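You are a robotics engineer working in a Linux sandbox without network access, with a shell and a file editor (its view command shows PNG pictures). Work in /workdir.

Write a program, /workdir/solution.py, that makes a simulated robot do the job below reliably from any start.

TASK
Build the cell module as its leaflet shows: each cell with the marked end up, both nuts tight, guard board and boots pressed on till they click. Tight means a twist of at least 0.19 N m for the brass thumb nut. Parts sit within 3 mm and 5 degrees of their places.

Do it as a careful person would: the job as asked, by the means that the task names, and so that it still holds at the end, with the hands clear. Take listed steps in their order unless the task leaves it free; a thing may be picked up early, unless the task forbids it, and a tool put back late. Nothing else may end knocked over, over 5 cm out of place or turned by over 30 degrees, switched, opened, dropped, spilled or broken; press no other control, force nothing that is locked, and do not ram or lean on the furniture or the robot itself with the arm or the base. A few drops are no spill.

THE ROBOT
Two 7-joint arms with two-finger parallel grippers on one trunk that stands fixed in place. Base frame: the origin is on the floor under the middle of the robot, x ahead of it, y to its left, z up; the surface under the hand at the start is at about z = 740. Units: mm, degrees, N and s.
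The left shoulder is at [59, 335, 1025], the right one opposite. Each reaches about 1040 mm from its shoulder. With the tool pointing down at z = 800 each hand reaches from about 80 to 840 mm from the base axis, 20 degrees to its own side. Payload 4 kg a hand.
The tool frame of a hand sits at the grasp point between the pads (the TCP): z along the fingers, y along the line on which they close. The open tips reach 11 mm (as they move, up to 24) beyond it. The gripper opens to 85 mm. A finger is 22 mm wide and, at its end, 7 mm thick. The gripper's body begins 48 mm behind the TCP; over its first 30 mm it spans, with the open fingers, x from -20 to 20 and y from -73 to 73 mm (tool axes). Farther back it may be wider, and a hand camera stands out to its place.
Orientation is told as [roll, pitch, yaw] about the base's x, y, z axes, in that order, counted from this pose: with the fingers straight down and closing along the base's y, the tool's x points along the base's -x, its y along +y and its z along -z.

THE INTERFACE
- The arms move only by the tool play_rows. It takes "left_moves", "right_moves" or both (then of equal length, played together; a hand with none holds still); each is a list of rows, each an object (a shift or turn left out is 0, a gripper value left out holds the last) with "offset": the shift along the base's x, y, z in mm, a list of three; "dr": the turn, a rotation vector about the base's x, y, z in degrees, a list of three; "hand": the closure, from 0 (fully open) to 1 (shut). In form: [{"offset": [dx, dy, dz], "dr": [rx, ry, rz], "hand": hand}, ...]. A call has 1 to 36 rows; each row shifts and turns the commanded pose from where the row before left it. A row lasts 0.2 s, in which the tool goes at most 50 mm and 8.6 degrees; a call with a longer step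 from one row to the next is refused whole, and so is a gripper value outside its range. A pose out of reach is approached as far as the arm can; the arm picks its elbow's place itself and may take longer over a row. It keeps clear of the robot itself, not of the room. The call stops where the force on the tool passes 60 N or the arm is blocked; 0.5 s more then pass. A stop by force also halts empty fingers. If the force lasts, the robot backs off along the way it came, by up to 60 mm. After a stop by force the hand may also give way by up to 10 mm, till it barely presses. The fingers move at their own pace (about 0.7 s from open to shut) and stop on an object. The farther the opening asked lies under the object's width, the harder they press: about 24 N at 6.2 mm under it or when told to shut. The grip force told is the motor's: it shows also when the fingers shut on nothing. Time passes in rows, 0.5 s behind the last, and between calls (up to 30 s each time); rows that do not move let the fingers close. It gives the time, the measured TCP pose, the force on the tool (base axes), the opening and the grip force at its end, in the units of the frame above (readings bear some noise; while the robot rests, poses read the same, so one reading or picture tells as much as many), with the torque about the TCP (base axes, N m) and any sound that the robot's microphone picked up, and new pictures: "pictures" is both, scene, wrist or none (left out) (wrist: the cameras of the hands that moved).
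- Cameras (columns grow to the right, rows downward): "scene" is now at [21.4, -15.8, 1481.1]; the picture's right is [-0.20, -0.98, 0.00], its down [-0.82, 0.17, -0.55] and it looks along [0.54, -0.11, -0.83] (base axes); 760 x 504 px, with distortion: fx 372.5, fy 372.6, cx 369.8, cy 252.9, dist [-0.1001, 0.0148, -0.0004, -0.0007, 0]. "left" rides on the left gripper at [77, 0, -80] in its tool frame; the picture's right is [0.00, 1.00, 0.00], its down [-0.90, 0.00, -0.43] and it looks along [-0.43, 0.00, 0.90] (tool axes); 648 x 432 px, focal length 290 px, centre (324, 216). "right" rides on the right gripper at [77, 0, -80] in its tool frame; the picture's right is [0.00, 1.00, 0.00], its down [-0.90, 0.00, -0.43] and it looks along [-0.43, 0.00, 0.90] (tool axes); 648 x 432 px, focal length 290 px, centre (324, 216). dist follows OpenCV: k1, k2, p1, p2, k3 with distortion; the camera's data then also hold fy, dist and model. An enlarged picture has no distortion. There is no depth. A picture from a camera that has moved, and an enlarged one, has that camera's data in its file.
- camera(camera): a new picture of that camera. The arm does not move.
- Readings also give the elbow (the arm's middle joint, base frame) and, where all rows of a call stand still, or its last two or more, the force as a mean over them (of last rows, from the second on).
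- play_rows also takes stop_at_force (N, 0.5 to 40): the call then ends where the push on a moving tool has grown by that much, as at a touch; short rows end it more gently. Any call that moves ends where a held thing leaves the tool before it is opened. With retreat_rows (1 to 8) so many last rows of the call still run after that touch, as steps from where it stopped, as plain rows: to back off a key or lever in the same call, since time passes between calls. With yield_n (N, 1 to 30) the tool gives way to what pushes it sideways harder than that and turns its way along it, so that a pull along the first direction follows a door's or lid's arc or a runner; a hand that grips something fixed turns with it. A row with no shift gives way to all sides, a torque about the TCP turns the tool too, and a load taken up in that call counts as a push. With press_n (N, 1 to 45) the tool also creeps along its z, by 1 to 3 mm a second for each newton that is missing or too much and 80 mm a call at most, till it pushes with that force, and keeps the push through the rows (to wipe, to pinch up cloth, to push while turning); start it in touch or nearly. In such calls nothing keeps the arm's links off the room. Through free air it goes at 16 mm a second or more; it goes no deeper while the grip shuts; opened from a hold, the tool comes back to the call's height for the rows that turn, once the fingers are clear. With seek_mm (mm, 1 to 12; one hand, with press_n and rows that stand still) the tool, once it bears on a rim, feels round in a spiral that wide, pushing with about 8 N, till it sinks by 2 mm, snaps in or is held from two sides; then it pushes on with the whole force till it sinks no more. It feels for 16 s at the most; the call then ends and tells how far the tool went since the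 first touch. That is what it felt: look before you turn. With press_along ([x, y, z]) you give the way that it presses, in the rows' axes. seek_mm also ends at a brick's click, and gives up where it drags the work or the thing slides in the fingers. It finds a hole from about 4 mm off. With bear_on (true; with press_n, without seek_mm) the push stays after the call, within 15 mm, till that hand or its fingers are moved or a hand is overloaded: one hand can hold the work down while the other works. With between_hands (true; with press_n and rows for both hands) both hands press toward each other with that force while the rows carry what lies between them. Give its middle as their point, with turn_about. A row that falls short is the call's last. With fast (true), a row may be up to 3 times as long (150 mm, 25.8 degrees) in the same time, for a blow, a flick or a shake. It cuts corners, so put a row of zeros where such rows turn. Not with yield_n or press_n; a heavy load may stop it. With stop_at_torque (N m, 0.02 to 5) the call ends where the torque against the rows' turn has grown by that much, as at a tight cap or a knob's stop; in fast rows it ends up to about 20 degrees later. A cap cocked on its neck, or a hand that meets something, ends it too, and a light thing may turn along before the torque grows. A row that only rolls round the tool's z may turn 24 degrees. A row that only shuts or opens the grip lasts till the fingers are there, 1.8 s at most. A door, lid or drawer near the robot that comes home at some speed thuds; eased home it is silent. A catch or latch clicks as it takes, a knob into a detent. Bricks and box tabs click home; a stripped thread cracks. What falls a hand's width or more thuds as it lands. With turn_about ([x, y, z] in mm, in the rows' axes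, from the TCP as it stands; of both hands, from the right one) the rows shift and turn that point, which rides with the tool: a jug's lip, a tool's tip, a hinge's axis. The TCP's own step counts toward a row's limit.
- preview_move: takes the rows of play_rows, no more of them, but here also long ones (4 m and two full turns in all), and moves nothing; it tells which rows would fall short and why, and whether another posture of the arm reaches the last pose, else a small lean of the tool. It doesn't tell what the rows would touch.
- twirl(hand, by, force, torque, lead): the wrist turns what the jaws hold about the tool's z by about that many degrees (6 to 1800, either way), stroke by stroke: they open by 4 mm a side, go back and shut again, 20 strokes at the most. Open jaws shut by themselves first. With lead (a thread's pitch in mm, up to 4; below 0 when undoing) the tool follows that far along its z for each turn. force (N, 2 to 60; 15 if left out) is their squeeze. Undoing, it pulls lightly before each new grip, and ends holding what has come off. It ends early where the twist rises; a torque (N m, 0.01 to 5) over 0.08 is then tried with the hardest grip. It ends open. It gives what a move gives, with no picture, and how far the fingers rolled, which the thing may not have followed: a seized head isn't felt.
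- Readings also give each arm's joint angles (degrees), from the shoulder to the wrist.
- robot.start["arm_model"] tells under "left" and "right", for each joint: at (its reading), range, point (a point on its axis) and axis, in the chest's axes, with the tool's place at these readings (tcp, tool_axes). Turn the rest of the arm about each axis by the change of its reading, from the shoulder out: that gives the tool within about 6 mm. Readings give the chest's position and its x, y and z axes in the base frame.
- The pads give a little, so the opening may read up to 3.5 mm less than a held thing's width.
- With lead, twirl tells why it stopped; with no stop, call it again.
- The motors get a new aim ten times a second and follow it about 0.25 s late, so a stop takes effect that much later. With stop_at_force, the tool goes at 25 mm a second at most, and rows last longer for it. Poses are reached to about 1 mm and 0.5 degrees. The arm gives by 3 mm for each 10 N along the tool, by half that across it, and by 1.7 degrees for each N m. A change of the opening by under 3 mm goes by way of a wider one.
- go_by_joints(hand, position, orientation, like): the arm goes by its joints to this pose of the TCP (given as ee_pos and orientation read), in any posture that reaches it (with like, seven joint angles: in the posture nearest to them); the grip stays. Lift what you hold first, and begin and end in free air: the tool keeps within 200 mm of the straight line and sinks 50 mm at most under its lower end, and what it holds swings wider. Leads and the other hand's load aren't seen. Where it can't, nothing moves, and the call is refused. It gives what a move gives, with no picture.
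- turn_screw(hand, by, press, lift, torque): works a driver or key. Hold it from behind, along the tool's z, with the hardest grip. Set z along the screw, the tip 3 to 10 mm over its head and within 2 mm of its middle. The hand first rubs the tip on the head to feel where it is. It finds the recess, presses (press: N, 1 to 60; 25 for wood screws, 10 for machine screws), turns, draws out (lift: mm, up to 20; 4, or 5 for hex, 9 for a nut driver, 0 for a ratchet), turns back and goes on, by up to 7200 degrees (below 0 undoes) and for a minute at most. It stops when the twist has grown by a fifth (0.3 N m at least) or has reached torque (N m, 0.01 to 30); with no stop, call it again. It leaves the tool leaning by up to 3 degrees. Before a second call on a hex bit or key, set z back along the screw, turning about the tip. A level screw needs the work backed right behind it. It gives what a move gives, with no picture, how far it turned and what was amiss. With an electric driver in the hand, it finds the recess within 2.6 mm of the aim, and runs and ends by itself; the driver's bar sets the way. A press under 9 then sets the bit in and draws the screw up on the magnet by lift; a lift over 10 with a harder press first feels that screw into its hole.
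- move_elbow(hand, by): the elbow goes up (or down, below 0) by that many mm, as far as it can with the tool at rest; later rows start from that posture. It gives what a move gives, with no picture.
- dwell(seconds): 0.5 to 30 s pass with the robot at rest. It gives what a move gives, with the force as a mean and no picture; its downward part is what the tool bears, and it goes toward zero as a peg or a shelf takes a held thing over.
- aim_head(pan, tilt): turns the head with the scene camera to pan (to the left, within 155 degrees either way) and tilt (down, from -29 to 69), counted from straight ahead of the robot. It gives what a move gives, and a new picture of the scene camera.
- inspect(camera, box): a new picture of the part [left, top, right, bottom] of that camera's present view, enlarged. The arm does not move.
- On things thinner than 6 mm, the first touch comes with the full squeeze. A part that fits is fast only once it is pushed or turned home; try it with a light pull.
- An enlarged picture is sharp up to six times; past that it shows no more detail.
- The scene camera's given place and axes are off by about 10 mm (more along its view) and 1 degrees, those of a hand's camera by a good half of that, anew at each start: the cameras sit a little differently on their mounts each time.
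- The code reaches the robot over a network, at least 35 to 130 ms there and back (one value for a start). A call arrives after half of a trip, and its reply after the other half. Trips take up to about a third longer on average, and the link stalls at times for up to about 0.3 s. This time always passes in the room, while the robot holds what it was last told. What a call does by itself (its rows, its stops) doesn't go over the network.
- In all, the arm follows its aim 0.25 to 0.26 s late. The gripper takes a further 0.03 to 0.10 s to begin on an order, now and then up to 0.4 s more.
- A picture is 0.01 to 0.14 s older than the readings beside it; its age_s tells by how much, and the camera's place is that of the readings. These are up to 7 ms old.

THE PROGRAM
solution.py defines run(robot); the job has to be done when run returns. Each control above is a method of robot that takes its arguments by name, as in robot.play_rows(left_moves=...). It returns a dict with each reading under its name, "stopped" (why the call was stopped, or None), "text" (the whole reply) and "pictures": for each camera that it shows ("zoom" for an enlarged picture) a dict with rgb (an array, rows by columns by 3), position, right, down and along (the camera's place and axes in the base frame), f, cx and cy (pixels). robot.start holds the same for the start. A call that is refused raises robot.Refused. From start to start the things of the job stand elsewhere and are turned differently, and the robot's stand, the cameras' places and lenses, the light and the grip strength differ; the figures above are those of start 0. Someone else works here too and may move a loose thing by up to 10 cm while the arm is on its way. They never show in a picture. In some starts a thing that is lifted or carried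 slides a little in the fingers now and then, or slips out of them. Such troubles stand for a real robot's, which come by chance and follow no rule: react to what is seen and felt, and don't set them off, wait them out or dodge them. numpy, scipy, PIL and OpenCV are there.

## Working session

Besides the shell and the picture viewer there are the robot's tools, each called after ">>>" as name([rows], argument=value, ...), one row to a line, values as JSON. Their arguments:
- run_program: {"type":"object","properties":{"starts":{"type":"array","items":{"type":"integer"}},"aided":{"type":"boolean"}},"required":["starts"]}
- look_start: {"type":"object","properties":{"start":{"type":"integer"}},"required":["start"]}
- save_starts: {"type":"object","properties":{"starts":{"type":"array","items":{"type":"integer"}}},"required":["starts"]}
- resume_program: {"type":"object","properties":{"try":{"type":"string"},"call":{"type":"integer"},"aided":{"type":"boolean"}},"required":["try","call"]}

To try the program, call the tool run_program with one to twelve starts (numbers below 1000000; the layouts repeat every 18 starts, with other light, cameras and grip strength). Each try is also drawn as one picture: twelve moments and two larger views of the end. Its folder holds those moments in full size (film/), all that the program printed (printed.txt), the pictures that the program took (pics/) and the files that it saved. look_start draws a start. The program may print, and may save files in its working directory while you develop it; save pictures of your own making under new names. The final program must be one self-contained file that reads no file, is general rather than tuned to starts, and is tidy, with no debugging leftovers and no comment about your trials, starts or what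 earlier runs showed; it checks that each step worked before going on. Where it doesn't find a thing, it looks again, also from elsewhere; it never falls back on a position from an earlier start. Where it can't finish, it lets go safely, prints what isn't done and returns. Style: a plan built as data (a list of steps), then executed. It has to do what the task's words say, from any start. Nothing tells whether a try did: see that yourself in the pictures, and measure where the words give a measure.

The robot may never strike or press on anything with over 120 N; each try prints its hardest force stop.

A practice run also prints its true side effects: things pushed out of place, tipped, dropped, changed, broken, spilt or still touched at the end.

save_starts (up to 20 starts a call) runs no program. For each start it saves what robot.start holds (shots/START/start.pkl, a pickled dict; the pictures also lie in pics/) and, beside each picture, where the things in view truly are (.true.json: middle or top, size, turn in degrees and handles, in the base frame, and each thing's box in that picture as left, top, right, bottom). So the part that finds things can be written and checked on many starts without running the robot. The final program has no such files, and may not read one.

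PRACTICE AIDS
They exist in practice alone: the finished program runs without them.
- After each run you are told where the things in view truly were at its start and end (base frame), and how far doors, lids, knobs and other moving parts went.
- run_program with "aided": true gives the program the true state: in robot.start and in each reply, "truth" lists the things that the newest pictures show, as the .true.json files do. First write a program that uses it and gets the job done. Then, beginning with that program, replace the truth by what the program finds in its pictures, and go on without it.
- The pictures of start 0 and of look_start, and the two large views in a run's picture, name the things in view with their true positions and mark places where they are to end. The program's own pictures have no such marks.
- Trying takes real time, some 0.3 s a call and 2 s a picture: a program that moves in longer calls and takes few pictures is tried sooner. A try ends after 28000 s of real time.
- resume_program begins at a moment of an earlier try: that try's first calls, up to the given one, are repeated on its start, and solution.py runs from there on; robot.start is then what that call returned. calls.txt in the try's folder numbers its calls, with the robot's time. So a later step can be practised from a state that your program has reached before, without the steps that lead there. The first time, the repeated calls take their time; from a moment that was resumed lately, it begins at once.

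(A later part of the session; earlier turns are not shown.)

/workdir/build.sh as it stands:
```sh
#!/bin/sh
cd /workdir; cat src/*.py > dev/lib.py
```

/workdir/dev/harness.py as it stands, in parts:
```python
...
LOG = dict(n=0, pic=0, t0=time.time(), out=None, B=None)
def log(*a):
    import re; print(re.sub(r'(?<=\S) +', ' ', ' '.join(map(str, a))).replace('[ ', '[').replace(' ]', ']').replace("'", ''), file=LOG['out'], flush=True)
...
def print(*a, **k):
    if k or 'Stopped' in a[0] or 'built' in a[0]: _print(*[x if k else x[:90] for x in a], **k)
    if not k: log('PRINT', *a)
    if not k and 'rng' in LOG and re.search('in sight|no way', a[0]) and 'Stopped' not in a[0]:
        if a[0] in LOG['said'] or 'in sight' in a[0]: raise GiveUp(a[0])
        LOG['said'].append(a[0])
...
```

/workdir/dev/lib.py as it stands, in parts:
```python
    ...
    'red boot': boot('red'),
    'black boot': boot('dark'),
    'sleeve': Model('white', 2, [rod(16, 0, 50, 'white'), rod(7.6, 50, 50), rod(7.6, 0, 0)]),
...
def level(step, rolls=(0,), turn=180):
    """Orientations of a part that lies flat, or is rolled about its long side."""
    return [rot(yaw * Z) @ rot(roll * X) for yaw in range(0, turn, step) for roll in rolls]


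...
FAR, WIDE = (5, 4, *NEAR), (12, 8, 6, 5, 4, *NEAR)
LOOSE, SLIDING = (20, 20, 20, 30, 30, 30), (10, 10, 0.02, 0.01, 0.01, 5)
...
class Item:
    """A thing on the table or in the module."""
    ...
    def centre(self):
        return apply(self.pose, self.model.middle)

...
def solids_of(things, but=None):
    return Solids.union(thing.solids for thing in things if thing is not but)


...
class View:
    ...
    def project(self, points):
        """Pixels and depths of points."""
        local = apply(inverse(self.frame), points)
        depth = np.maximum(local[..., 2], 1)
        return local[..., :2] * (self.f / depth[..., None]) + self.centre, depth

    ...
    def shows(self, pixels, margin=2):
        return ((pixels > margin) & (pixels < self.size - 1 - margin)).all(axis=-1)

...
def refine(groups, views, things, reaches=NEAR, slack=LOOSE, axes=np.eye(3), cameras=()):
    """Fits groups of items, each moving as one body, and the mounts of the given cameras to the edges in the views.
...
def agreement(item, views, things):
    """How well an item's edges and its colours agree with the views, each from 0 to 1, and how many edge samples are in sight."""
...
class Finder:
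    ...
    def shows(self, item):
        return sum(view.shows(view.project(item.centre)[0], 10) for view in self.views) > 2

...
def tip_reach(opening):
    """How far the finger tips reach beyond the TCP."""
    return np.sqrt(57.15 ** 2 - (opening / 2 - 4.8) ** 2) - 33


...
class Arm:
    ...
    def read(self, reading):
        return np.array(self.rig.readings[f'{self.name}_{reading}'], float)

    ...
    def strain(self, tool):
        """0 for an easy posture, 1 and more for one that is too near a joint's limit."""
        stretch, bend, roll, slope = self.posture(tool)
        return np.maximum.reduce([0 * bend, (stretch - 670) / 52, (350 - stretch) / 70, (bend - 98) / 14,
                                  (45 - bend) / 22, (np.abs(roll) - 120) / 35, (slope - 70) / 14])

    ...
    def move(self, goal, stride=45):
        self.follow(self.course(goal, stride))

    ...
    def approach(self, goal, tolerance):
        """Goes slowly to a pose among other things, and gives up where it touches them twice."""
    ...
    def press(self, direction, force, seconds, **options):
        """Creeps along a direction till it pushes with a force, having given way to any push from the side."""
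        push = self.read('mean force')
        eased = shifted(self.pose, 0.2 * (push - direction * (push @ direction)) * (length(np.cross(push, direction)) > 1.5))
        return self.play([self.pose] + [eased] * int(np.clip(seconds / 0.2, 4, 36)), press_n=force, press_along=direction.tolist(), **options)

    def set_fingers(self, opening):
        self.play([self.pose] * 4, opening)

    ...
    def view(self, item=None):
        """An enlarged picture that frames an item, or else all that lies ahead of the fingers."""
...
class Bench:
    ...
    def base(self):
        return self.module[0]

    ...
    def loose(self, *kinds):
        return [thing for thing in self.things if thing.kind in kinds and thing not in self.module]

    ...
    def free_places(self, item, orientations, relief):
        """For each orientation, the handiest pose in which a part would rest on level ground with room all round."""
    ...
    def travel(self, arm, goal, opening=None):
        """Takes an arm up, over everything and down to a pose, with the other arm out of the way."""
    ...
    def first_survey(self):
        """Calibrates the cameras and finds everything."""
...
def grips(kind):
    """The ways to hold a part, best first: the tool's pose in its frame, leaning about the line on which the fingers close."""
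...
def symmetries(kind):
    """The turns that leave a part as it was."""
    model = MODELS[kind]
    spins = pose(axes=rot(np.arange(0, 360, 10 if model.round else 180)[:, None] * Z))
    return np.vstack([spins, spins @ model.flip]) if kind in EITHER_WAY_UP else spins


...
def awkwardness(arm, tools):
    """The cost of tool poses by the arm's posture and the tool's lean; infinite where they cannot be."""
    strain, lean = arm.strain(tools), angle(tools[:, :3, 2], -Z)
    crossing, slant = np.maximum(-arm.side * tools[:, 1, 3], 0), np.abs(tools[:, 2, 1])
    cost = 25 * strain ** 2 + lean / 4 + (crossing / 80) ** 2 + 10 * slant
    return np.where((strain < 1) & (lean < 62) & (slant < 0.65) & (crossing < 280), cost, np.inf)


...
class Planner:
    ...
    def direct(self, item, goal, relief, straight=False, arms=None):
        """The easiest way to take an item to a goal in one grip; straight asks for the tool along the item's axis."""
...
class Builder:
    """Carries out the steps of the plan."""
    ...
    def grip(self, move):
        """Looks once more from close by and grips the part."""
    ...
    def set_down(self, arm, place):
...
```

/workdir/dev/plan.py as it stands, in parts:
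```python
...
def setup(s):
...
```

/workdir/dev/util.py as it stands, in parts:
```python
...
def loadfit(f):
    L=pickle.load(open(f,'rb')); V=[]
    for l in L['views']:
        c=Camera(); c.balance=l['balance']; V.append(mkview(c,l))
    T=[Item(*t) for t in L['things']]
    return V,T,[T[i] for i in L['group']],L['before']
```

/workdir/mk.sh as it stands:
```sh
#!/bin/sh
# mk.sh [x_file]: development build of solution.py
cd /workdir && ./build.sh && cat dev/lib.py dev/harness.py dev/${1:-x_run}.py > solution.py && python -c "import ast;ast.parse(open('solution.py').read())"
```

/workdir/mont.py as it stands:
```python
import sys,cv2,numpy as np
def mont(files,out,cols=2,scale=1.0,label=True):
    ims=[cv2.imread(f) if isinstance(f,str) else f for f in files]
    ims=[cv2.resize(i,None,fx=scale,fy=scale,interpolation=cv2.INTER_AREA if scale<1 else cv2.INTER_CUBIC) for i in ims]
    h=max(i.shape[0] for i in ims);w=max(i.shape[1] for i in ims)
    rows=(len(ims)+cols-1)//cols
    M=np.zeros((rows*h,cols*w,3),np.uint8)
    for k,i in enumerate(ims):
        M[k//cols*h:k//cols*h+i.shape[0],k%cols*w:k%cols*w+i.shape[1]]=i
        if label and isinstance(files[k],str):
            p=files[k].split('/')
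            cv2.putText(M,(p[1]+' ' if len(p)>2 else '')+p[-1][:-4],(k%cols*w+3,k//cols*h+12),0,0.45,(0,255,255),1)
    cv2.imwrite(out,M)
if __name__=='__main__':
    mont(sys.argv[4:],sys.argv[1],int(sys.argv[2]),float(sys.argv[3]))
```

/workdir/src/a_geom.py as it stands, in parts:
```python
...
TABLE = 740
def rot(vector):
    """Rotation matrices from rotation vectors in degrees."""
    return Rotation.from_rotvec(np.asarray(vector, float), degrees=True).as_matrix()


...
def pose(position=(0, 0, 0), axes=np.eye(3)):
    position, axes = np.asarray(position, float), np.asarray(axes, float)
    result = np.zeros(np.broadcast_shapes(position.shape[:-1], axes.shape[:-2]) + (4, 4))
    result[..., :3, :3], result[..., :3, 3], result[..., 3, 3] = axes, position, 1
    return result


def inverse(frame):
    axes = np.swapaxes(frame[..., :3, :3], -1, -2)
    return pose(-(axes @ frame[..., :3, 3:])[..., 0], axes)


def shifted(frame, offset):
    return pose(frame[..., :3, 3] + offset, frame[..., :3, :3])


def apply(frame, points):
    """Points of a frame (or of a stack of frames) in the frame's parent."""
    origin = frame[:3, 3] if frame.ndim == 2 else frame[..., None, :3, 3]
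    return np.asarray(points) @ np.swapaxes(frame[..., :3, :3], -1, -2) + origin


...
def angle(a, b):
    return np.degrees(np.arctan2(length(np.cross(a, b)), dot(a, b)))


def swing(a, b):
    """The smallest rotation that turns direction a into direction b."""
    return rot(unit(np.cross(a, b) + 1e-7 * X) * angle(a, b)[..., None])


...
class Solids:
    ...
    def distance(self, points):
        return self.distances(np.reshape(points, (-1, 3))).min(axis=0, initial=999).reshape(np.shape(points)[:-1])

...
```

```bash
cd /workdir
cat > dev/x_plate.py <<'E'

def run(robot):
    LOG['out'] = open('out.txt', 'w'); cv2.setNumThreads(1)
    try: experiment(robot)
    except Exception: log('CRASH', traceback.format_exc())
def experiment(robot):
    B = Builder(robot); b = B.bench; b.first_survey()
    for it, on_mat in zip(b.loose('plate'), (False, True)):
        relief = b.relief(it)
        if on_mat:
            global SPARE
            SPARE = np.mgrid[-140:100:10, -280:281:10, 0:1].reshape(3, -1).T
        places = list(b.free_places(it, level(30), relief))
        if not places: log('RES no place'); continue
        m = min((B.planner.direct(it, p, relief) for p in places), key=cost_of); arm = m.arm
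        if arm is None: continue
        g = grips('plate')[0]; m2 = B.planner.direct(it, shifted(m.goal, 30 * Z), relief, arms=[arm])
        B.grip(m2); arm.move(shifted(arm.pose, 25 * Z), 10); B.set_down(arm, m.goal)
        for force, play, squeeze, lean, keep in [(3, 10, 9, 0, 0), (8, 10, 9, 0, 0), (8, 4, 9, 0, 0), (15, 4, 9, 0, 0), (25, 4, 9, 0, 0), (15, 10, 9, 0, 0), (8, 4, 3, 0, 0), (15, 4, 3, 0, 0), (8, 4, 9, 20, 0), (15, 4, 9, 20, 0), (15, 4, 9, 0, 1), (8, 4, 9, 0, 0), (15, 4, 9, 0, 0)]:
            it.pose = pose((*it.pose[:2, 3], m.goal[2, 3]), swing(it.pose[:3, 2], Z) @ it.pose[:3, :3])
            T = symmetries('plate') @ g.tool; k = int(np.argmin(awkwardness(arm, it.pose @ T)))
            tilt = pose(20 * Z) @ pose(axes=rot(lean * Y)) @ pose(-20 * Z)
            if arm.strain(it.pose @ T[k] @ tilt) > arm.strain(it.pose @ T[k] @ inverse(tilt)): tilt = inverse(tilt)
            pick = T[k] @ tilt
            b.travel(arm, shifted(it.pose @ pick, 55 * Z), 66)
            refine([[it]], [arm.view(it)], b.things, WIDE, SLIDING)
            tool = it.pose @ pick
            arm.set_fingers(56 + play)
            arm.approach(shifted(tool, 28 * Z), 3); arm.approach(shifted(tool, (4 + lean / 5) * Z), 1.1)
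            arm.press(-Z, force, 2.4); z0 = arm.pose[2, 3] - m.goal[2, 3]; f0 = arm.read('mean force')[2]; w0 = arm.opening
            if keep: arm.play([arm.pose] * 6, 56 - squeeze, press_n=force)
            else: arm.set_fingers(56 - squeeze)
            w1, f1 = arm.opening, arm.read('mean force')[2]
            arm.move(shifted(arm.pose, 12 * Z), 6); w2 = arm.opening
            arm.set_fingers(47); arm.play([arm.pose, shifted(arm.pose, 30 * X), arm.pose, arm.pose]); w3 = arm.opening
            held = Item('plate', shifted(it.pose, 10 * Z)); v = arm.view(held); LOG['pic'] += 1; cv2.imwrite(f"held{LOG['pic']}.jpg", v.rgb[:, :, ::-1])
            log('RES', on_mat, (force, play, squeeze, lean, keep), f'tip{z0 - tip_reach(w0):.1f} f{f0:.0f} w{w0:.1f} -> f{f1:.0f} w{w1:.1f} lift {w2:.1f} shake {w3:.1f}', 'OK' if w3 > 53 else '')
            if w3 > 53: arm.press(-Z, 5, 2)
            arm.set_fingers(66); arm.move(shifted(arm.pose, 50 * Z), 15)
E
./mk.sh x_plate
```

```text
(no output)
```

>>> run_program(starts=[1,2,6], aided=true)

```text
start 1: the program ran to its end; ended at 679 s after 384 calls; force stops 0; side effects: cm bus1 is still touched; picture: runs/024_start1/film.png
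truly, at the start (base frame, mm): module base middle [462.0, -115.0, 798.0], turned 91.0 degrees; temperature sensor middle [713.0, 142.0, 769.0], turned -164.0 degrees; teal cell middle [349.0, 226.0, 775.0], turned 126.0 degrees; teal cell middle [631.0, 123.0, 781.0], turned 83.0 degrees; teal cell middle [559.0, 190.0, 781.0], turned -177.0 degrees; teal cell middle [718.0, 244.0, 781.0], turned -130.0 degrees; teal cell middle [612.0, 190.0, 781.0], turned -83.0 degrees; teal cell middle [665.0, 244.0, 781.0], turned -36.0 degrees; teal cell middle [612.0, 245.0, 781.0], turned 11.0 degrees; teal cell middle [718.0, 189.0, 781.0], turned 58.0 degrees; spacer sleeve middle [599.0, -129.0, 771.0], turned -15.0 degrees; spacer sleeve middle [654.0, -228.0, 771.0], turned 176.0 degrees; upper cell holder middle [784.0, 53.0, 760.0], turned -91.0 degrees; copper bus plate middle [683.0, 89.0, 757.0], turned -91.0 degrees; copper bus plate middle [682.0, 4.0, 757.0], turned -91.0 degrees; clamp cover middle [748.0, -164.0, 764.0], turned 83.0 degrees
truly, at the end (base frame, mm): module base middle [462.0, -115.0, 798.0], turned 91.0 degrees; temperature sensor middle [713.0, 141.0, 769.0], turned -164.0 degrees; teal cell middle [349.0, 226.0, 775.0], turned 126.0 degrees; teal cell middle [631.0, 122.0, 781.0], turned 83.0 degrees; teal cell middle [559.0, 190.0, 781.0], turned -177.0 degrees; teal cell middle [719.0, 243.0, 781.0], turned -130.0 degrees; teal cell middle [612.0, 190.0, 781.0], turned -83.0 degrees; teal cell middle [666.0, 244.0, 781.0], turned -36.0 degrees; teal cell middle [613.0, 245.0, 781.0], turned 11.0 degrees; teal cell middle [718.0, 188.0, 781.0], turned 58.0 degrees; spacer sleeve middle [599.0, -129.0, 771.0], turned -15.0 degrees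; spacer sleeve middle [654.0, -228.0, 771.0], turned 176.0 degrees; upper cell holder middle [784.0, 53.0, 760.0], turned -91.0 degrees; copper bus plate middle [452.0, 88.0, 741.0], turned -61.0 degrees; copper bus plate middle [540.0, 52.0, 754.0], turned -179.0 degrees; clamp cover middle [748.0, -164.0, 764.0], turned 83.0 degrees

start 2: the program ran to its end; ended at 330 s after 155 calls; force stops 0; side effects: cm bus1 is still touched; picture: runs/024_start2/film.png
truly, at the start (base frame, mm): module base middle [393.0, 67.0, 798.0], turned -103.0 degrees; temperature sensor middle [503.0, 7.0, 769.0], turned 52.0 degrees; teal cell middle [445.0, 255.0, 775.0], turned 65.0 degrees; teal cell middle [616.0, 200.0, 781.0], turned 137.0 degrees; teal cell middle [510.0, 200.0, 781.0], turned -176.0 degrees; teal cell middle [669.0, 255.0, 781.0], turned -129.0 degrees; teal cell middle [589.0, -49.0, 781.0], turned -94.0 degrees; teal cell middle [616.0, 255.0, 781.0], turned -35.0 degrees; teal cell middle [563.0, 255.0, 781.0], turned 12.0 degrees; teal cell middle [669.0, 200.0, 781.0], turned 59.0 degrees; spacer sleeve middle [496.0, -37.0, 771.0], turned 33.0 degrees; spacer sleeve middle [571.0, 5.0, 771.0], turned -90.0 degrees; upper cell holder middle [737.0, 65.0, 760.0], turned -90.0 degrees; copper bus plate middle [635.0, 100.0, 757.0], turned -90.0 degrees; copper bus plate middle [635.0, 15.0, 757.0], turned -90.0 degrees; clamp cover middle [736.0, -164.0, 764.0], turned -111.0 degrees
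truly, at the end (base frame, mm): module base middle [393.0, 67.0, 798.0], turned -103.0 degrees; temperature sensor middle [503.0, 7.0, 769.0], turned 52.0 degrees; teal cell middle [445.0, 255.0, 775.0], turned 65.0 degrees; teal cell middle [616.0, 200.0, 781.0], turned 137.0 degrees; teal cell middle [510.0, 200.0, 781.0], turned -176.0 degrees; teal cell middle [669.0, 255.0, 781.0], turned -129.0 degrees; teal cell middle [589.0, -49.0, 781.0], turned -94.0 degrees; teal cell middle [616.0, 255.0, 781.0], turned -35.0 degrees; teal cell middle [563.0, 255.0, 781.0], turned 12.0 degrees; teal cell middle [669.0, 200.0, 781.0], turned 59.0 degrees; spacer sleeve middle [496.0, -37.0, 771.0], turned 33.0 degrees; spacer sleeve middle [571.0, 5.0, 771.0], turned -90.0 degrees; upper cell holder middle [737.0, 65.0, 760.0], turned -90.0 degrees; copper bus plate middle [635.0, 100.0, 757.0], turned -90.0 degrees; copper bus plate middle [520.0, 89.0, 754.0], turned -3.0 degrees; clamp cover middle [736.0, -164.0, 764.0], turned -111.0 degrees

start 6: the program ran to its end; ended at 691 s after 375 calls; force stops 0; side effects: cm bus0 is still touched; picture: runs/024_start6/film.png
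truly, at the start (base frame, mm): module base middle [508.0, -58.0, 801.0], turned 76.0 degrees; temperature sensor middle [834.0, 201.0, 763.0], turned -95.0 degrees; teal cell middle [384.0, 97.0, 775.0], turned -73.0 degrees; teal cell middle [616.0, 100.0, 781.0], turned 137.0 degrees; teal cell middle [510.0, 100.0, 781.0], turned -176.0 degrees; teal cell middle [669.0, 155.0, 781.0], turned -129.0 degrees; teal cell middle [563.0, 100.0, 781.0], turned -82.0 degrees; teal cell middle [616.0, 155.0, 781.0], turned -35.0 degrees; teal cell middle [563.0, 155.0, 781.0], turned 12.0 degrees; teal cell middle [669.0, 100.0, 781.0], turned 59.0 degrees; spacer sleeve middle [625.0, -391.0, 765.0], turned 32.0 degrees; spacer sleeve middle [423.0, -256.0, 765.0], turned -1.0 degrees; upper cell holder middle [737.0, -35.0, 760.0], turned -90.0 degrees; copper bus plate middle [635.0, 0.0, 757.0], turned -90.0 degrees; copper bus plate middle [635.0, -85.0, 757.0], turned -90.0 degrees; clamp cover middle [739.0, -235.0, 764.0], turned 76.0 degrees
truly, at the end (base frame, mm): module base middle [508.0, -58.0, 801.0], turned 76.0 degrees; temperature sensor middle [834.0, 201.0, 763.0], turned -95.0 degrees; teal cell middle [384.0, 97.0, 775.0], turned -73.0 degrees; teal cell middle [616.0, 100.0, 781.0], turned 137.0 degrees; teal cell middle [510.0, 100.0, 781.0], turned -176.0 degrees; teal cell middle [669.0, 155.0, 781.0], turned -129.0 degrees; teal cell middle [563.0, 100.0, 781.0], turned -82.0 degrees; teal cell middle [616.0, 155.0, 781.0], turned -35.0 degrees; teal cell middle [563.0, 155.0, 781.0], turned 12.0 degrees; teal cell middle [669.0, 100.0, 781.0], turned 59.0 degrees; spacer sleeve middle [625.0, -391.0, 765.0], turned 32.0 degrees; spacer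 sleeve middle [423.0, -256.0, 765.0], turned -1.0 degrees; upper cell holder middle [737.0, -35.0, 760.0], turned -90.0 degrees; copper bus plate middle [594.0, -259.0, 754.0], turned 1.0 degrees; copper bus plate middle [379.0, -90.0, 741.0], turned -91.0 degrees; clamp cover middle [739.0, -235.0, 764.0], turned 76.0 degrees
```

```bash
cd /workdir; for s in 1 2 6; do grep '^RES\|Error\|Trouble' runs/024_start$s/out.txt | cut -c1-120; echo; done
```

```text
RES False (3, 10, 9, 0, 0) tip2.3 f3 w66.1 -> f7 w55.9 lift 55.9 shake 55.9 OK
RES False (8, 10, 9, 0, 0) tip2.5 f7 w66.6 -> f13 w56.0 lift 56.0 shake 56.0 OK
RES False (8, 4, 9, 0, 0) tip2.3 f8 w61.3 -> f9 w56.0 lift 56.0 shake 56.0 OK
RES False (15, 4, 9, 0, 0) tip2.2 f14 w61.5 -> f18 w55.9 lift 55.9 shake 55.9 OK
RES False (25, 4, 9, 0, 0) tip1.9 f23 w62.3 -> f29 w56.1 lift 56.1 shake 56.1 OK
RES False (15, 10, 9, 0, 0) tip2.4 f14 w66.2 -> f20 w56.0 lift 56.0 shake 56.0 OK
RES False (8, 4, 3, 0, 0) tip2.3 f8 w60.8 -> f9 w56.0 lift 56.0 shake 56.0 OK
RES False (15, 4, 3, 0, 0) tip2.2 f14 w60.2 -> f17 w56.0 lift 56.0 shake 56.0 OK
RES False (8, 4, 9, 20, 0) tip3.5 f8 w60.8 -> f10 w56.3 lift 56.3 shake 56.3 OK
RES False (15, 4, 9, 20, 0) tip3.3 f14 w57.9 -> f15 w56.1 lift 56.1 shake 56.1 OK
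RES False (15, 4, 9, 0, 1) tip2.3 f14 w61.6 -> f16 w55.8 lift 55.8 shake 55.8 OK
RES False (8, 4, 9, 0, 0) tip2.2 f8 w61.1 -> f10 w55.8 lift 55.8 shake 55.8 OK
RES False (15, 4, 9, 0, 0) tip2.3 f14 w60.6 -> f17 w55.5 lift 55.5 shake 55.5 OK
RES True (3, 10, 9, 0, 0) tip2.5 f3 w66.2 -> f6 w55.9 lift 55.9 shake 55.9 OK
RES True (8, 10, 9, 0, 0) tip2.6 f8 w67.4 -> f11 w56.0 lift 56.0 shake 56.0 OK
RES True (8, 4, 9, 0, 0) tip2.3 f8 w60.7 -> f10 w56.0 lift 56.0 shake 56.0 OK
RES True (15, 4, 9, 0, 0) tip2.3 f14 w61.5 -> f16 w56.2 lift 56.2 shake 56.2 OK
    raise Trouble(f"the {self.name} arm fell short by {distance:.0f} mm ({stopped or out of reach})")
<run_path>.Trouble: the left arm fell short by 5 mm (out of reach)

RES False (3, 10, 9, 0, 0) tip2.2 f3 w66.4 -> f6 w56.1 lift 56.1 shake 56.1 OK
RES False (8, 10, 9, 0, 0) tip2.2 f7 w66.8 -> f11 w56.2 lift 56.2 shake 56.2 OK
RES False (8, 4, 9, 0, 0) tip2.0 f8 w60.5 -> f10 w56.1 lift 56.1 shake 56.1 OK
RES False (15, 4, 9, 0, 0) tip2.1 f14 w61.2 -> f17 w55.8 lift 55.8 shake 55.8 OK
    raise Trouble(f"the {self.name} arm fell short by {distance:.0f} mm ({stopped or out of reach})")
<run_path>.Trouble: the left arm fell short by 5 mm (out of reach)

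RES False (3, 10, 9, 0, 0) tip2.6 f2 w66.4 -> f8 w55.7 lift 55.7 shake 55.7 OK
RES False (8, 10, 9, 0, 0) tip2.6 f8 w67.2 -> f14 w56.1 lift 56.1 shake 56.1 OK
RES False (8, 4, 9, 0, 0) tip2.4 f8 w60.2 -> f12 w55.9 lift 55.9 shake 55.9 OK
RES False (15, 4, 9, 0, 0) tip2.0 f15 w60.5 -> f19 w55.7 lift 55.7 shake 55.7 OK
RES False (25, 4, 9, 0, 0) tip2.1 f23 w62.1 -> f27 w56.0 lift 56.0 shake 56.0 OK
RES False (15, 10, 9, 0, 0) tip2.4 f15 w67.2 -> f19 w56.0 lift 56.0 shake 56.0 OK
RES False (8, 4, 3, 0, 0) tip2.2 f8 w61.0 -> f11 w56.0 lift 56.0 shake 56.0 OK
RES False (15, 4, 3, 0, 0) tip2.3 f15 w60.7 -> f18 w55.9 lift 55.9 shake 55.9 OK
RES False (8, 4, 9, 20, 0) tip3.4 f8 w60.7 -> f11 w56.2 lift 56.2 shake 56.2 OK
RES False (15, 4, 9, 20, 0) tip3.6 f14 w61.5 -> f18 w55.9 lift 55.9 shake 55.9 OK
RES False (15, 4, 9, 0, 1) tip2.2 f14 w61.2 -> f16 w56.1 lift 56.1 shake 56.1 OK
RES False (8, 4, 9, 0, 0) tip2.3 f8 w60.4 -> f11 w56.0 lift 56.0 shake 56.0 OK
RES False (15, 4, 9, 0, 0) tip2.2 f14 w60.5 -> f17 w56.1 lift 56.1 shake 56.1 OK
RES True (3, 10, 9, 0, 0) tip2.0 f3 w66.4 -> f7 w55.9 lift 55.9 shake 55.9 OK
RES True (8, 10, 9, 0, 0) tip2.0 f8 w66.9 -> f11 w56.0 lift 56.0 shake 56.0 OK
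RES True (8, 4, 9, 0, 0) tip1.8 f8 w61.0 -> f10 w56.0 lift 56.0 shake 56.0 OK
RES True (15, 4, 9, 0, 0) tip1.8 f14 w60.2 -> f16 w55.9 lift 55.9 shake 55.9 OK
    raise Trouble(f"the {self.name} arm fell short by {distance:.0f} mm ({stopped or out of reach})")
<run_path>.Trouble: the right arm fell short by 6 mm (out of reach)
```

```bash
cd /workdir; grep -B6 '^CRASH' runs/024_start2/out.txt | cut -c1-150;  grep -B4 '^CRASH' runs/024_start6/out.txt | cut -c1-150; W=200 ./lg 023_start58 16 17 | grep -B6 -A2 'fell short'; W=200 ./lg 023_start58 16 17 | grep '^STOCK\|^MOVE' | head; W=200 ./lg 023_start38 18 19 | grep '^STOCK\|^MOVE\|^PRINT\|grip red\|measure_load' | head -40
```

```text
  #150 t322 l 1 [-1.5 -0.2 -0.5] {stop_at_force: 6} F [1.1 1.2 2.7] w60.0 
  #151 t323 l 1 [-1.2 -0.2 -0.5] {stop_at_force: 6} F [3. 1.9 2.9] w60.5 
  #152 t326 l 11 [0. 0. 0.] {press_n: 25} F [-3.2 3.1 22.7] w63.3 [16. 56. -17. 75. 11. 62. -31.] 
  #153 t327 l 3 [0. 0. 0.] F [-4.3 3.5 27.9] w56.0 
  #154 t329 l 5 [0. 0. 12.] F [2.6 -0.5 8.3] w56.0 
  #155 t330 l 3 [0. 0.1 11.9] F [0.1 -0.4 -0.] w56.0 
CRASH Traceback (most recent call last):
  #372 t687 r 11 [0. 0. 0.] {press_n: 25} F [-6.8 -1.2 21.8] w61.4 [6. 57. -2. 70. 1. 65. -6.] 
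  #373 t689 r 3 [0. 0. 0.] F [-7. -2.9 26.5] w55.9 
  #374 t690 r 5 [0. 0. 12.] F [0.1 -1.6 8.1] w55.9 
  #375 t691 r 3 [0.2 0.1 11.9] F [-0.4 -0. -0.4] w55.9 
CRASH Traceback (most recent call last):
  #815 t2026 r twirl {by: 540, torque: 0.27, lead: 1.0} F [-0.2 0. 0.2] w0.2 STOP the grip shut on nothing {fingers rolled: 323.0, strokes: 3}
  fit113 fit_module base at [462.5 -117.8 798.9] moved [-0.81 0. -0.] [-0. -0. 0.13] agree [0.61 0.81 178.]
  module edges 0.55 of 331
  fit114 watch nut at [527.9 -141.4 857.7] moved [-0.06 -0.01 1.57] [-0. -0. 0.] agree [0.32 0.92 33.]
  #817 t2028 r 3 [-0.1 -0.8 -9.4] F [-1.2 0.2 8.7] w0.2 
  #818 t2029 r 3 [-0.3 -1.1 -5.6] F [-2.9 1.3 18.2] w0.2 
PRINT thumb nut: the right arm fell short by 6 mm (out of reach)
  #819 t2033 r 18 [-80.8 -362.6 181.8] F [-0.3 0.3 0.4] w0.2 [-47. 18. -30. 86. 9. 78. 106.] 
  #820 t2034 r 3 [2.6 2.8 10.] F [-0.3 0.2 0.3] w0.2 
MOVE nut[559. -419. 753.]2 5r w25 d7.5 2/2 to [529. -143. 849.]
STOCK 787 5 gone [nut[552. -326. 877.]12] new [nut[595. -424. 748.]3] missing [] 
STOCK 797 5 gone [] new [] missing [] 
MOVE nut[595. -424. 749.]3 15r w25 d4.5 3/2 to [529. -143. 849.]
STOCK 831 5 gone [nut[529. -143. 858.]3] new [] missing [nut] 
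STOCK 857 10 gone [] new [] missing [nut] 
STOCK 892 18 gone [] new [nut[1022. -453. 755.]80] missing [] 
STOCK 902 5 gone [nut[1023. -449. 749.]81] new [] missing [nut] 
STOCK 914 5 gone [] new [] missing [nut] 
STOCK 925 5 gone [] new [] missing [nut] 
MOVE red boot[626. -136. 757.]2 18l w18 d9.5 14/13 to [345. -24. 757.]
  fit139 grip red boot at [626.4 -135.5 757.2] moved [0.51 0.25 -0.] [-0. 0. 0.] agree [0.66 0.99 67.]
PRINT red boot: INJECTED drop red boot [130. 203. 131.]
STOCK 853 10 gone [red boot[557. -110. 883.]24] new [red boot[559. -98. 760.]1] missing [] 
MOVE red boot[559. -98. 760.]1 36l w18 d5.0 41/43 to [345. -24. 757.]
  fit141 grip red boot at [559.1 -97. 760.2] moved [0.09 0.53 -0.] [-0. 0. 0.] agree [0.57 0.95 63.]
  fit142 measure_load red boot at [342.2 -26.1 810.2] moved [0.57 0.98 -1.17] [-0.34 -0.1 -0.02] agree [0.47 0.87 56.]
  fit144 measure_load red boot at [345.3 -23. 799.] moved [0.18 1.01 1.44] [0.26 -0.12 0.01] agree [0.49 0.87 39.]
PRINT red boot: the red boot does not go in
  fit146 measure_load red boot at [558.6 -97. 794.] moved [-0.08 -1.39 -0.21] [-0.43 0.04 0.01] agree [0.52 0.91 40.]
STOCK 920 10 gone [] new [] missing [] 
MOVE red boot[560. -94. 760.]0 37l w18 d8.5 24/25 to [346. -24. 757.]
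  fit148 grip red boot at [559.5 -93.4 760.2] moved [-0.41 0.16 -0.] [0. -0. 0.] agree [0.61 0.9 52.]
PRINT red boot: the red boot is no longer where it was
STOCK 949 10 gone [] new [] missing [] 
MOVE red boot[560. -94. 760.]1 37l w18 d8.5 24/25 to [346. -24. 757.]
  fit150 grip red boot at [560. -93.4 759.9] moved [0.24 0.21 -0.] [0. -0. -0.] agree [0.59 0.87 52.]
PRINT red boot: the red boot is no longer where it was
STOCK 978 10 gone [] new [] missing [] 
MOVE red boot[560. -94. 760.]1 38l w18 d8.5 24/25 to [346. -24. 757.]
  fit152 grip red boot at [559.6 -93.7 760.3] moved [-0.42 -0.11 -0.] [-0. 0. 0.] agree [0.59 0.89 51.]
PRINT red boot: the red boot is no longer where it was
STOCK 1009 10 gone [] new [] missing [] 
MOVE red boot[560. -94. 760.]1 38l w18 d8.5 23/25 to [346. -24. 757.]
  fit154 grip red boot at [559.6 -93.8 760.3] moved [-0.19 -0.18 0.] [-0. -0. 0.] agree [0.61 0.9 52.]
  fit155 measure_load red boot at [342.5 -23.6 812.3] moved [0.44 -0.08 -0.61] [-0.46 0.2 0.05] agree [0.49 0.94 48.]
  fit157 measure_load red boot at [346.7 -35.1 799.] moved [-0.17 0.15 0.35] [-0.12 0.02 -0.05] agree [0.35 0.92 40.]
PRINT red boot: the red boot sits askew in the fingers
  fit158 measure_load red boot at [558.1 -92.3 796.7] moved [-0.07 0. -0.1] [-0.35 0.21 -0.01] agree [0.51 0.85 43.]
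STOCK 1064 10 gone [] new [] missing [] 
MOVE red boot[561. -92. 760.]1 44l w18 d5.0 41/44 to [345. -25. 757.]
  fit160 grip red boot at [561.7 -91.8 760.2] moved [0.24 0.61 -0.] [-0. 0. 0.] agree [0.56 0.97 64.]
  fit161 measure_load red boot at [344.8 -25.3 809.8] moved [1.06 1.19 -2.01] [-0.64 1.14 -0.03] agree [0.42 0.84 49.]
  fit163 measure_load red boot at [337.8 -35.8 798.2] moved [-0.05 -0.02 0.1] [0.28 -0.26 0.01] agree [0.51 0.91 57.]
PRINT red boot: the red boot does not go in
  fit165 measure_load red boot at [561.3 -92. 797.4] moved [0.15 0.22 0.55] [0.29 -0.3 -0.] agree [0.45 0.66 51.]
STOCK 1131 10 gone [red boot[559. -91. 752.]16] new [red boot[569. -83. 760.]0] missing [] 
MOVE red boot[569. -83. 760.]0 45l w18 d9.5 12/13 to [347. -24. 757.]
  fit167 grip red boot at [569. -82.9 759.7] moved [-0. -0.1 -0.] [-0. -0. 0.] agree [0.67 0.98 68.]
  fit168 measure_load red boot at [346. -21.5 813.1] moved [0.66 0.6 -0.39] [0.38 0.08 0.01] agree [0.61 0.93 67.]
```

```bash
cd /workdir; W=200 ./lg 023_start58 16 17 | sed -n '/^MOVE nut.595/,/twirl/p' | cut -c1-150; python mont.py /tmp/a.png 3 0.9 runs/023_start58/fit11[014].jpg
```

```text
MOVE nut[595. -424. 749.]3 15r w25 d4.5 3/2 to [529. -143. 849.]
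  #798 t1973 r 8 [24.8 -26.8 -129.5] F [0.1 -0.2 -0.5] w35.1 
  #799 t1974 r 3 [-1.7 -1.4 -20.2] F [-0. -0.4 -0.7] w35.1 
  fit110 grip nut at [595.3 -424.6 748.7] moved [0.13 -0.36 0.] [0. 0. 0.] agree [0.57 0.76 60.]
  #801 t1976 r 6 [2.7 2.1 -27.1] {stop_at_force: 6} F [0.2 0.2 -0.4] w35.1 
  #802 t1978 r 6 [3.7 -0.7 -27.6] {stop_at_force: 6} F [-0.1 0.9 -0.8] w35.1 
  #803 t1978 r 1 [-1.3 -0.4 1.1] {stop_at_force: 6} F [-0.4 -0.6 -0.1] w35.1 
  #804 t1979 r 1 [0.2 -0.4 -1.2] {stop_at_force: 6} F [0.2 -0.3 0.6] w35.1 
  #805 t1981 r 3 [0. 0. 0.] F [0. -0.2 0.3] w24.8 
  #806 t1983 r 5 [0. 0. 25.] F [0.2 -0. -0.2] w24.8 L[232.8 -238.3 16.3][-0.9 0.2 -39.2] 
  #807 t1986 r 13 [-67.3 281.6 123.7] F [-0.3 0. -0.] w24.8 L[74. -3.2 143.5][0. -0. -0.1] [1. 37. -36. 86. 25. 64. 97.] 
  #808 t1987 r 3 [-0.7 3.7 1.5] F [0.1 0.1 -0.5] w24.8 L[72.7 0.7 144.2][0. -0. -0.2] 
  fit111 measure_load nut at [529.8 -143.2 895.2] moved [1.48 -1.15 -1.84] [-0.07 0.35 0.02] agree [0.65 0.94 76.]
  fit112 fit_module base at [463.3 -117.8 798.9] moved [0.24 -0.19 -0.] [-0. 0. 0.08] agree [0.62 0.61 57.]
  module edges 0.58 of 308
  #811 t1990 r 4 [-1.6 0.3 -23.4] F [0.2 0.1 -0.7] w24.8 L[72.4 -1. 118.6][-0.1 0.2 0.3] 
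  #812 t1991 r 3 [0.1 0.9 -4.6] F [0.1 0.2 -0.6] w24.8 L[71.4 0.8 115.1][0. -0.4 -0.3] 
  #813 t1992 r 4 [0. 0. 0.] {press_n: 8} F [-0.2 0.1 0.5] w24.8 L[71.2 1.3 103.3][-0.1 -0.3 -0.3] 
  #814 t1994 r 4 [0. 0. 0.] {press_n: 6} F [-1.4 -1.2 5.5] w24.8 L[71.3 1.4 103.3][-0.2 -0.3 -0.3] 
  #815 t2026 r twirl {by: 540, torque: 0.27, lead: 1.0} F [-0.2 0. 0.2] w0.2 STOP the grip shut on nothing {fingers rolled: 323.0, strokes: 3}
```

View /tmp/a.png

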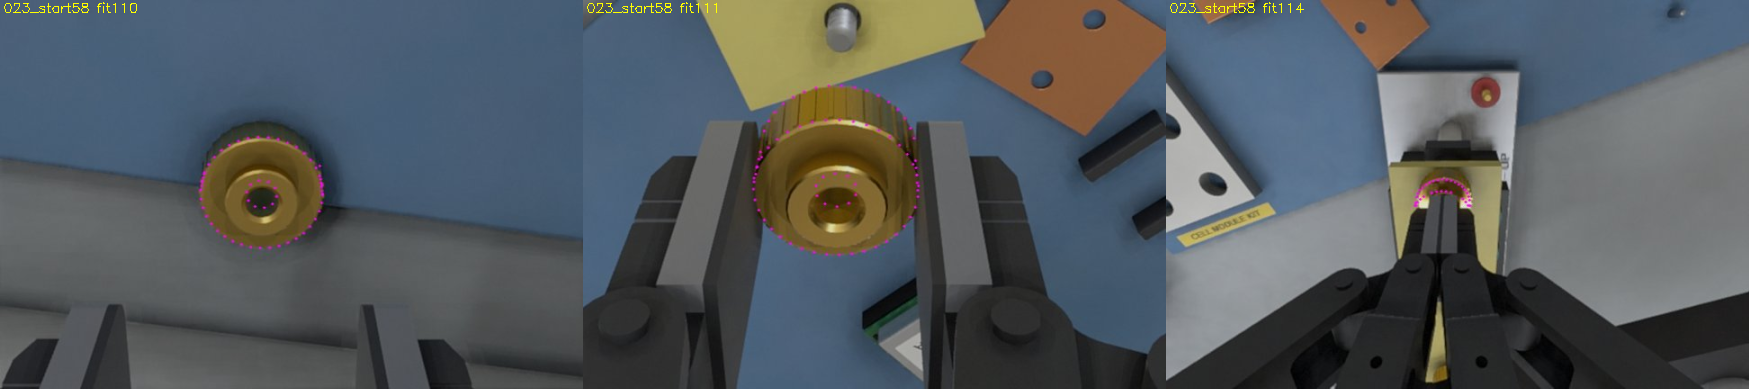

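```bash
cd /workdir; ./build.sh; cd dev; cat > flip.py <<'E'
from util import *
def test(f,kinds,single=False):
    V,T,G,info=loadfit(f)
    for t in (G if single else T):
        if t.kind in kinds and (single or t not in G) and sum(v.shows(v.project(t.centre)[0],10) for v in V)>(0 if single else 2) and (single or t.centre[2]<800):
            O=[x for x in T if x is not t]
            tr=[Item(t.kind,t.pose),Item(t.kind,t.pose@t.model.flip)]
            if single: refine([[x] for x in tr],V,O,FAR,(4,4,4,3,3,3))
            else: refine([[x] for x in tr],V,O,FAR)
            A=[agreement(x,V,O) for x in tr]
            air=[min(apply(x.pose,x.model.hull)[:,2].min()-TABLE,solids_of(O).distance(apply(x.pose,x.model.hull)).min()) for x in tr]
            print(f[8:-4].replace('_start',':'),t.kind,f'{angle(t.pose[:3,2],Z):.0f}',' | '.join(f'{a[0]:.2f} {a[1]:.2f} n{a[2]} S{(a[0]*(a[2]+20)-.35*a[2])/len(V):.1f} air{h:.1f}' for a,h in zip(A,air)))
R='../runs/023_start'
for f in ['38/stock0853','38/stock0920','38/stock1131']: test(R+f+'.pkl',['red boot'])
test(R+'58/stock0797.pkl',['nut','red boot','black boot'])
test(R+'58/stock0787.pkl',['nut','red boot','black boot'])
for f in ['38/fit141','38/fit148','38/fit142','38/fit139','58/fit110','58/fit111']:
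    if os.path.exists(R+f+'.pkl'): test(R+f+'.pkl',['nut','red boot'],True)
import random; random.seed(1)
for f in random.sample(sorted(glob.glob(R+'*/stock*.pkl')),12): test(f,['nut','red boot','black boot'])
E
(ulimit -v 2500000; timeout 550 python flip.py)
```

```text
023:38/stock0920 red boot 1 0.74 0.97 n679 S28.0 air4.5 | 0.76 0.95 n961 S41.3 air0.9
023:38/stock1131 red boot 1 0.11 0.33 n485 S-11.6 air-3.0 | 0.11 0.23 n962 S-22.6 air0.5
023:58/stock0797 red boot 3 0.64 0.94 n271 S18.5 air0.4 | 0.59 0.94 n387 S21.2 air-2.0
023:58/stock0797 black boot 4 0.61 0.91 n174 S11.3 air-0.6 | 0.50 0.92 n250 S9.7 air-2.8
023:58/stock0797 nut 3 0.65 0.90 n344 S23.1 air-2.3 | 0.66 0.85 n542 S36.8 air-0.9
023:58/stock0787 red boot 3 0.68 0.94 n160 S13.2 air-0.8 | 0.59 0.96 n288 S16.0 air-2.6
023:38/fit141 red boot 1 0.65 0.97 n65 S32.6 air2.9 | 0.74 0.99 n96 S52.3 air-0.1
023:38/fit148 red boot 0 0.60 0.89 n51 S24.5 air4.7 | 0.64 0.98 n76 S35.0 air2.8
023:38/fit139 red boot 2 0.69 0.99 n67 S36.3 air1.0 | 0.59 0.99 n95 S34.2 air-0.3
023:58/fit110 nut 3 0.59 0.73 n67 S28.1 air-2.7 | 0.67 0.63 n112 S48.6 air-0.4
023:55/stock0126 nut 2 0.75 0.63 n434 S19.0 air-0.2 | 0.51 0.49 n646 S11.6 air3.9
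023:55/stock0126 red boot 2 0.74 0.98 n325 S14.0 air0.5 | 0.67 0.96 n466 S16.4 air-2.1
023:55/stock0126 black boot 2 0.71 0.97 n342 S13.7 air-0.2 | 0.64 0.95 n489 S15.3 air-2.6
023:64/stock0487 nut 2 0.76 0.65 n467 S20.5 air-0.5 | 0.49 0.51 n712 S10.7 air3.5
023:64/stock0487 nut 2 0.78 0.68 n561 S25.8 air-0.6 | 0.49 0.53 n853 S12.8 air3.3
023:64/stock0487 red boot 2 0.77 0.98 n467 S21.0 air0.4 | 0.69 0.96 n664 S24.2 air-2.7
023:64/stock0487 black boot 2 0.71 0.92 n321 S13.1 air0.2 | 0.66 0.91 n459 S15.4 air-3.0
023:63/stock0491 nut 1 0.74 0.69 n623 S25.7 air0.2 | 0.47 0.56 n952 S12.3 air4.2
023:63/stock0491 red boot 4 0.63 0.94 n218 S7.3 air-0.8 | 0.56 0.93 n388 S9.4 air-2.8
023:63/stock0491 black boot 3 0.67 0.93 n387 S13.6 air0.6 | 0.61 0.91 n549 S15.3 air-2.0
023:61/stock0878 nut 2 0.75 0.71 n750 S31.3 air-0.8 | 0.46 0.64 n1156 S13.6 air2.8
023:57/stock0605 black boot 3 0.68 0.90 n165 S6.7 air-0.9 | 0.62 0.88 n276 S8.6 air-2.8
023:64/stock0101 nut 2 0.73 0.63 n312 S13.5 air-0.9 | 0.53 0.50 n473 S9.7 air3.3
023:64/stock0101 nut 2 0.77 0.66 n515 S23.2 air-0.6 | 0.49 0.53 n792 S11.9 air3.4
023:64/stock0101 red boot 2 0.71 0.98 n218 S9.3 air-0.7 | 0.68 0.99 n369 S13.4 air-2.8
023:38/stock0920 black boot 1 0.68 0.93 n514 S18.5 air0.9 | 0.62 0.91 n731 S20.8 air-1.8
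023:38/stock0920 red boot 1 0.74 0.97 n679 S28.0 air4.5 | 0.76 0.95 n961 S41.3 air0.9
```

```bash
cd /workdir; W=200 ./lg 023_start58 12 13 | grep '^STOCK\|^MOVE\|^PRINT\|take_stock' | head; cd dev; cat > t1.py <<'E'
from plan import *
B=setup('../runs/023_start58/state13.pkl'); b=B.bench
for t in b.things:
    if t.kind not in('cell',): print(t.kind,apply(inverse(b.base.pose),t.centre),t in b.module)
E
(ulimit -v 2500000; timeout 550 python t1.py); W=200 ../lg 023_start65 0 1 | grep '^STOCK\|^MOVE\|^PRINT\|take_stock' | head;  W=200 ../lg 023_start61 11 12 | grep '^STOCK\|^MOVE\|^PRINT\|take_stock\|holder at' | head -20; grep 'TRUE upper' ../runs/023_start61/out.txt
```

```text
MOVE plate[685. -135. 758.]0 12r w56 d4.5 0/2 to [437. -108. 830.]
PRINT bus plate: INJECTED drop plate [55. 21. 129.]
  fit78 take_stock plate at [521.4 -116.8 872.5] moved [0.7 -0.24 -2.01] [3.12 -5.39 0.34] agree [0.13 0.05 1203.]
STOCK 517 10 gone [plate[521. -117. 873.]7] new [] missing [plate] 
STOCK 542 10 gone [] new [] missing [plate] 
STOCK 580 18 gone [] new [] missing [plate] 
STOCK 591 5 gone [] new [] missing [plate] 
STOCK 602 5 gone [] new [] missing [plate] 
STOCK 612 5 gone [] new [plate[685. -50. 758.]2] missing [] 
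  fit82 take_stock plate at [685. -49.8 757.6] moved [-0.14 0.32 -0.69] [-1.25 -0.93 -0.] agree [0.79 0.99 1142.]
mat [202.87  56.88   1.31] False
bin [ 406.9  -469.11   26.36] False
shirts [-11.61 478.36  13.56] False
leaflet [508.16 -35.62  24.22] False
base [ 0.    0.   55.25] True
cover [365.7  -53.36   9.47] False
plate [180.71 143.26   8.13] False
board [246.71 -26.38   7.95] False
nut [ 195.47 -246.38    2.92] False
nut [ 184.93 -165.91    3.87] False
red boot [ 326.44 -110.37    4.04] False
black boot [ 381.42 -200.37   -4.28] False
sensor [ 0.  0. 35.] True
sleeve [-72.  -0.  37.] True
sleeve [72.  0. 37.] True
holder [-0.   0.  76.5] True
plate [180.7  143.12   8.31] False
MOVE sensor[568. 258. 761.]61 55l w12 d5.5 15/60 to [575. 10. 759.]
PRINT temperature sensor: INJECTED drop sensor [-61. -1. 146.]
  fit6 take_stock sensor at [573.5 71.8 892.2] moved [-0.13 0.79 -0.9] [-0.74 -0.05 6.23] agree [0.17 0.21 922.]
STOCK 123 10 gone [sensor[573. 72. 892.]16] new [sensor[584. 167. 757.]67] missing [] 
  fit7 take_stock sensor at [584.3 166.9 757.7] moved [0.13 -0.38 0.43] [5.63 1.63 2.21] agree [0.63 0.97 432.]
STOCK 135 5 gone [] new [] missing [] 
PRINT temperature sensor: there is no way to grip the sensor
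  fit8 take_stock sensor at [584.2 166.9 758.1] moved [-0.09 0.03 0.38] [14.91 10.68 8.2] agree [0.62 0.98 433.]
STOCK 147 5 gone [] new [] missing [] 
PRINT temperature sensor: there is no way to grip the sensor
MOVE holder[737. 15. 760.]0 72l w72 d9.0 18/18 to [437. -5. 806.]
  fit74 grip holder at [737.3 15.2 760.] moved [0.05 0.16 0.01] [-0. -0. -0.02] agree [0.84 1. 363.]
PRINT upper holder: INJECTED drop holder [-3. -12. 154.]
  fit76 take_stock holder at [446.6 -4.2 895.4] moved [0.89 0.71 -2.25] [0.36 -1.73 -1.66] agree [0.12 0.14 3586.]
STOCK 503 10 gone [holder[447. -4. 895.]6] new [] missing [holder] 
STOCK 527 10 gone [] new [] missing [holder] 
STOCK 562 18 gone [] new [] missing [holder] 
STOCK 588 10 gone [] new [] missing [holder] 
STOCK 612 10 gone [] new [] missing [holder] 
STOCK 636 10 gone [] new [] missing [holder] 
STOCK 650 5 gone [] new [] missing [holder] 
STOCK 661 5 gone [] new [holder[552. 57. 771.]16] missing [] 
  fit82 take_stock holder at [551.6 56.3 770.7] moved [-0.07 -0.23 -0.12] [-0.05 0.08 -0.09] agree [0.37 0.94 3880.]
STOCK 685 10 gone [] new [] missing [] 
MOVE holder[552. 56. 771.]16 40l w72 d8.5 17/7 to [437. -6. 805.]
  fit83 grip holder at [552.3 56.2 770.7] moved [0.7 -0.05 0.] [-0. 0. 0.02] agree [0.38 0.99 354.]
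  fit84 measure_load holder at [433.2 -3.7 884.8] moved [0.76 0.24 1.43] [0.59 -0.02 0.08] agree [0.36 0.99 307.]
  fit87 watch holder at [436.7 -5.7 819.8] moved [-0.02 0.09 0.06] [0.07 0.04 0.08] agree [0.59 0.96 286.]
TRUE upper cell holder [0.5 0.2 59.6] 177
```

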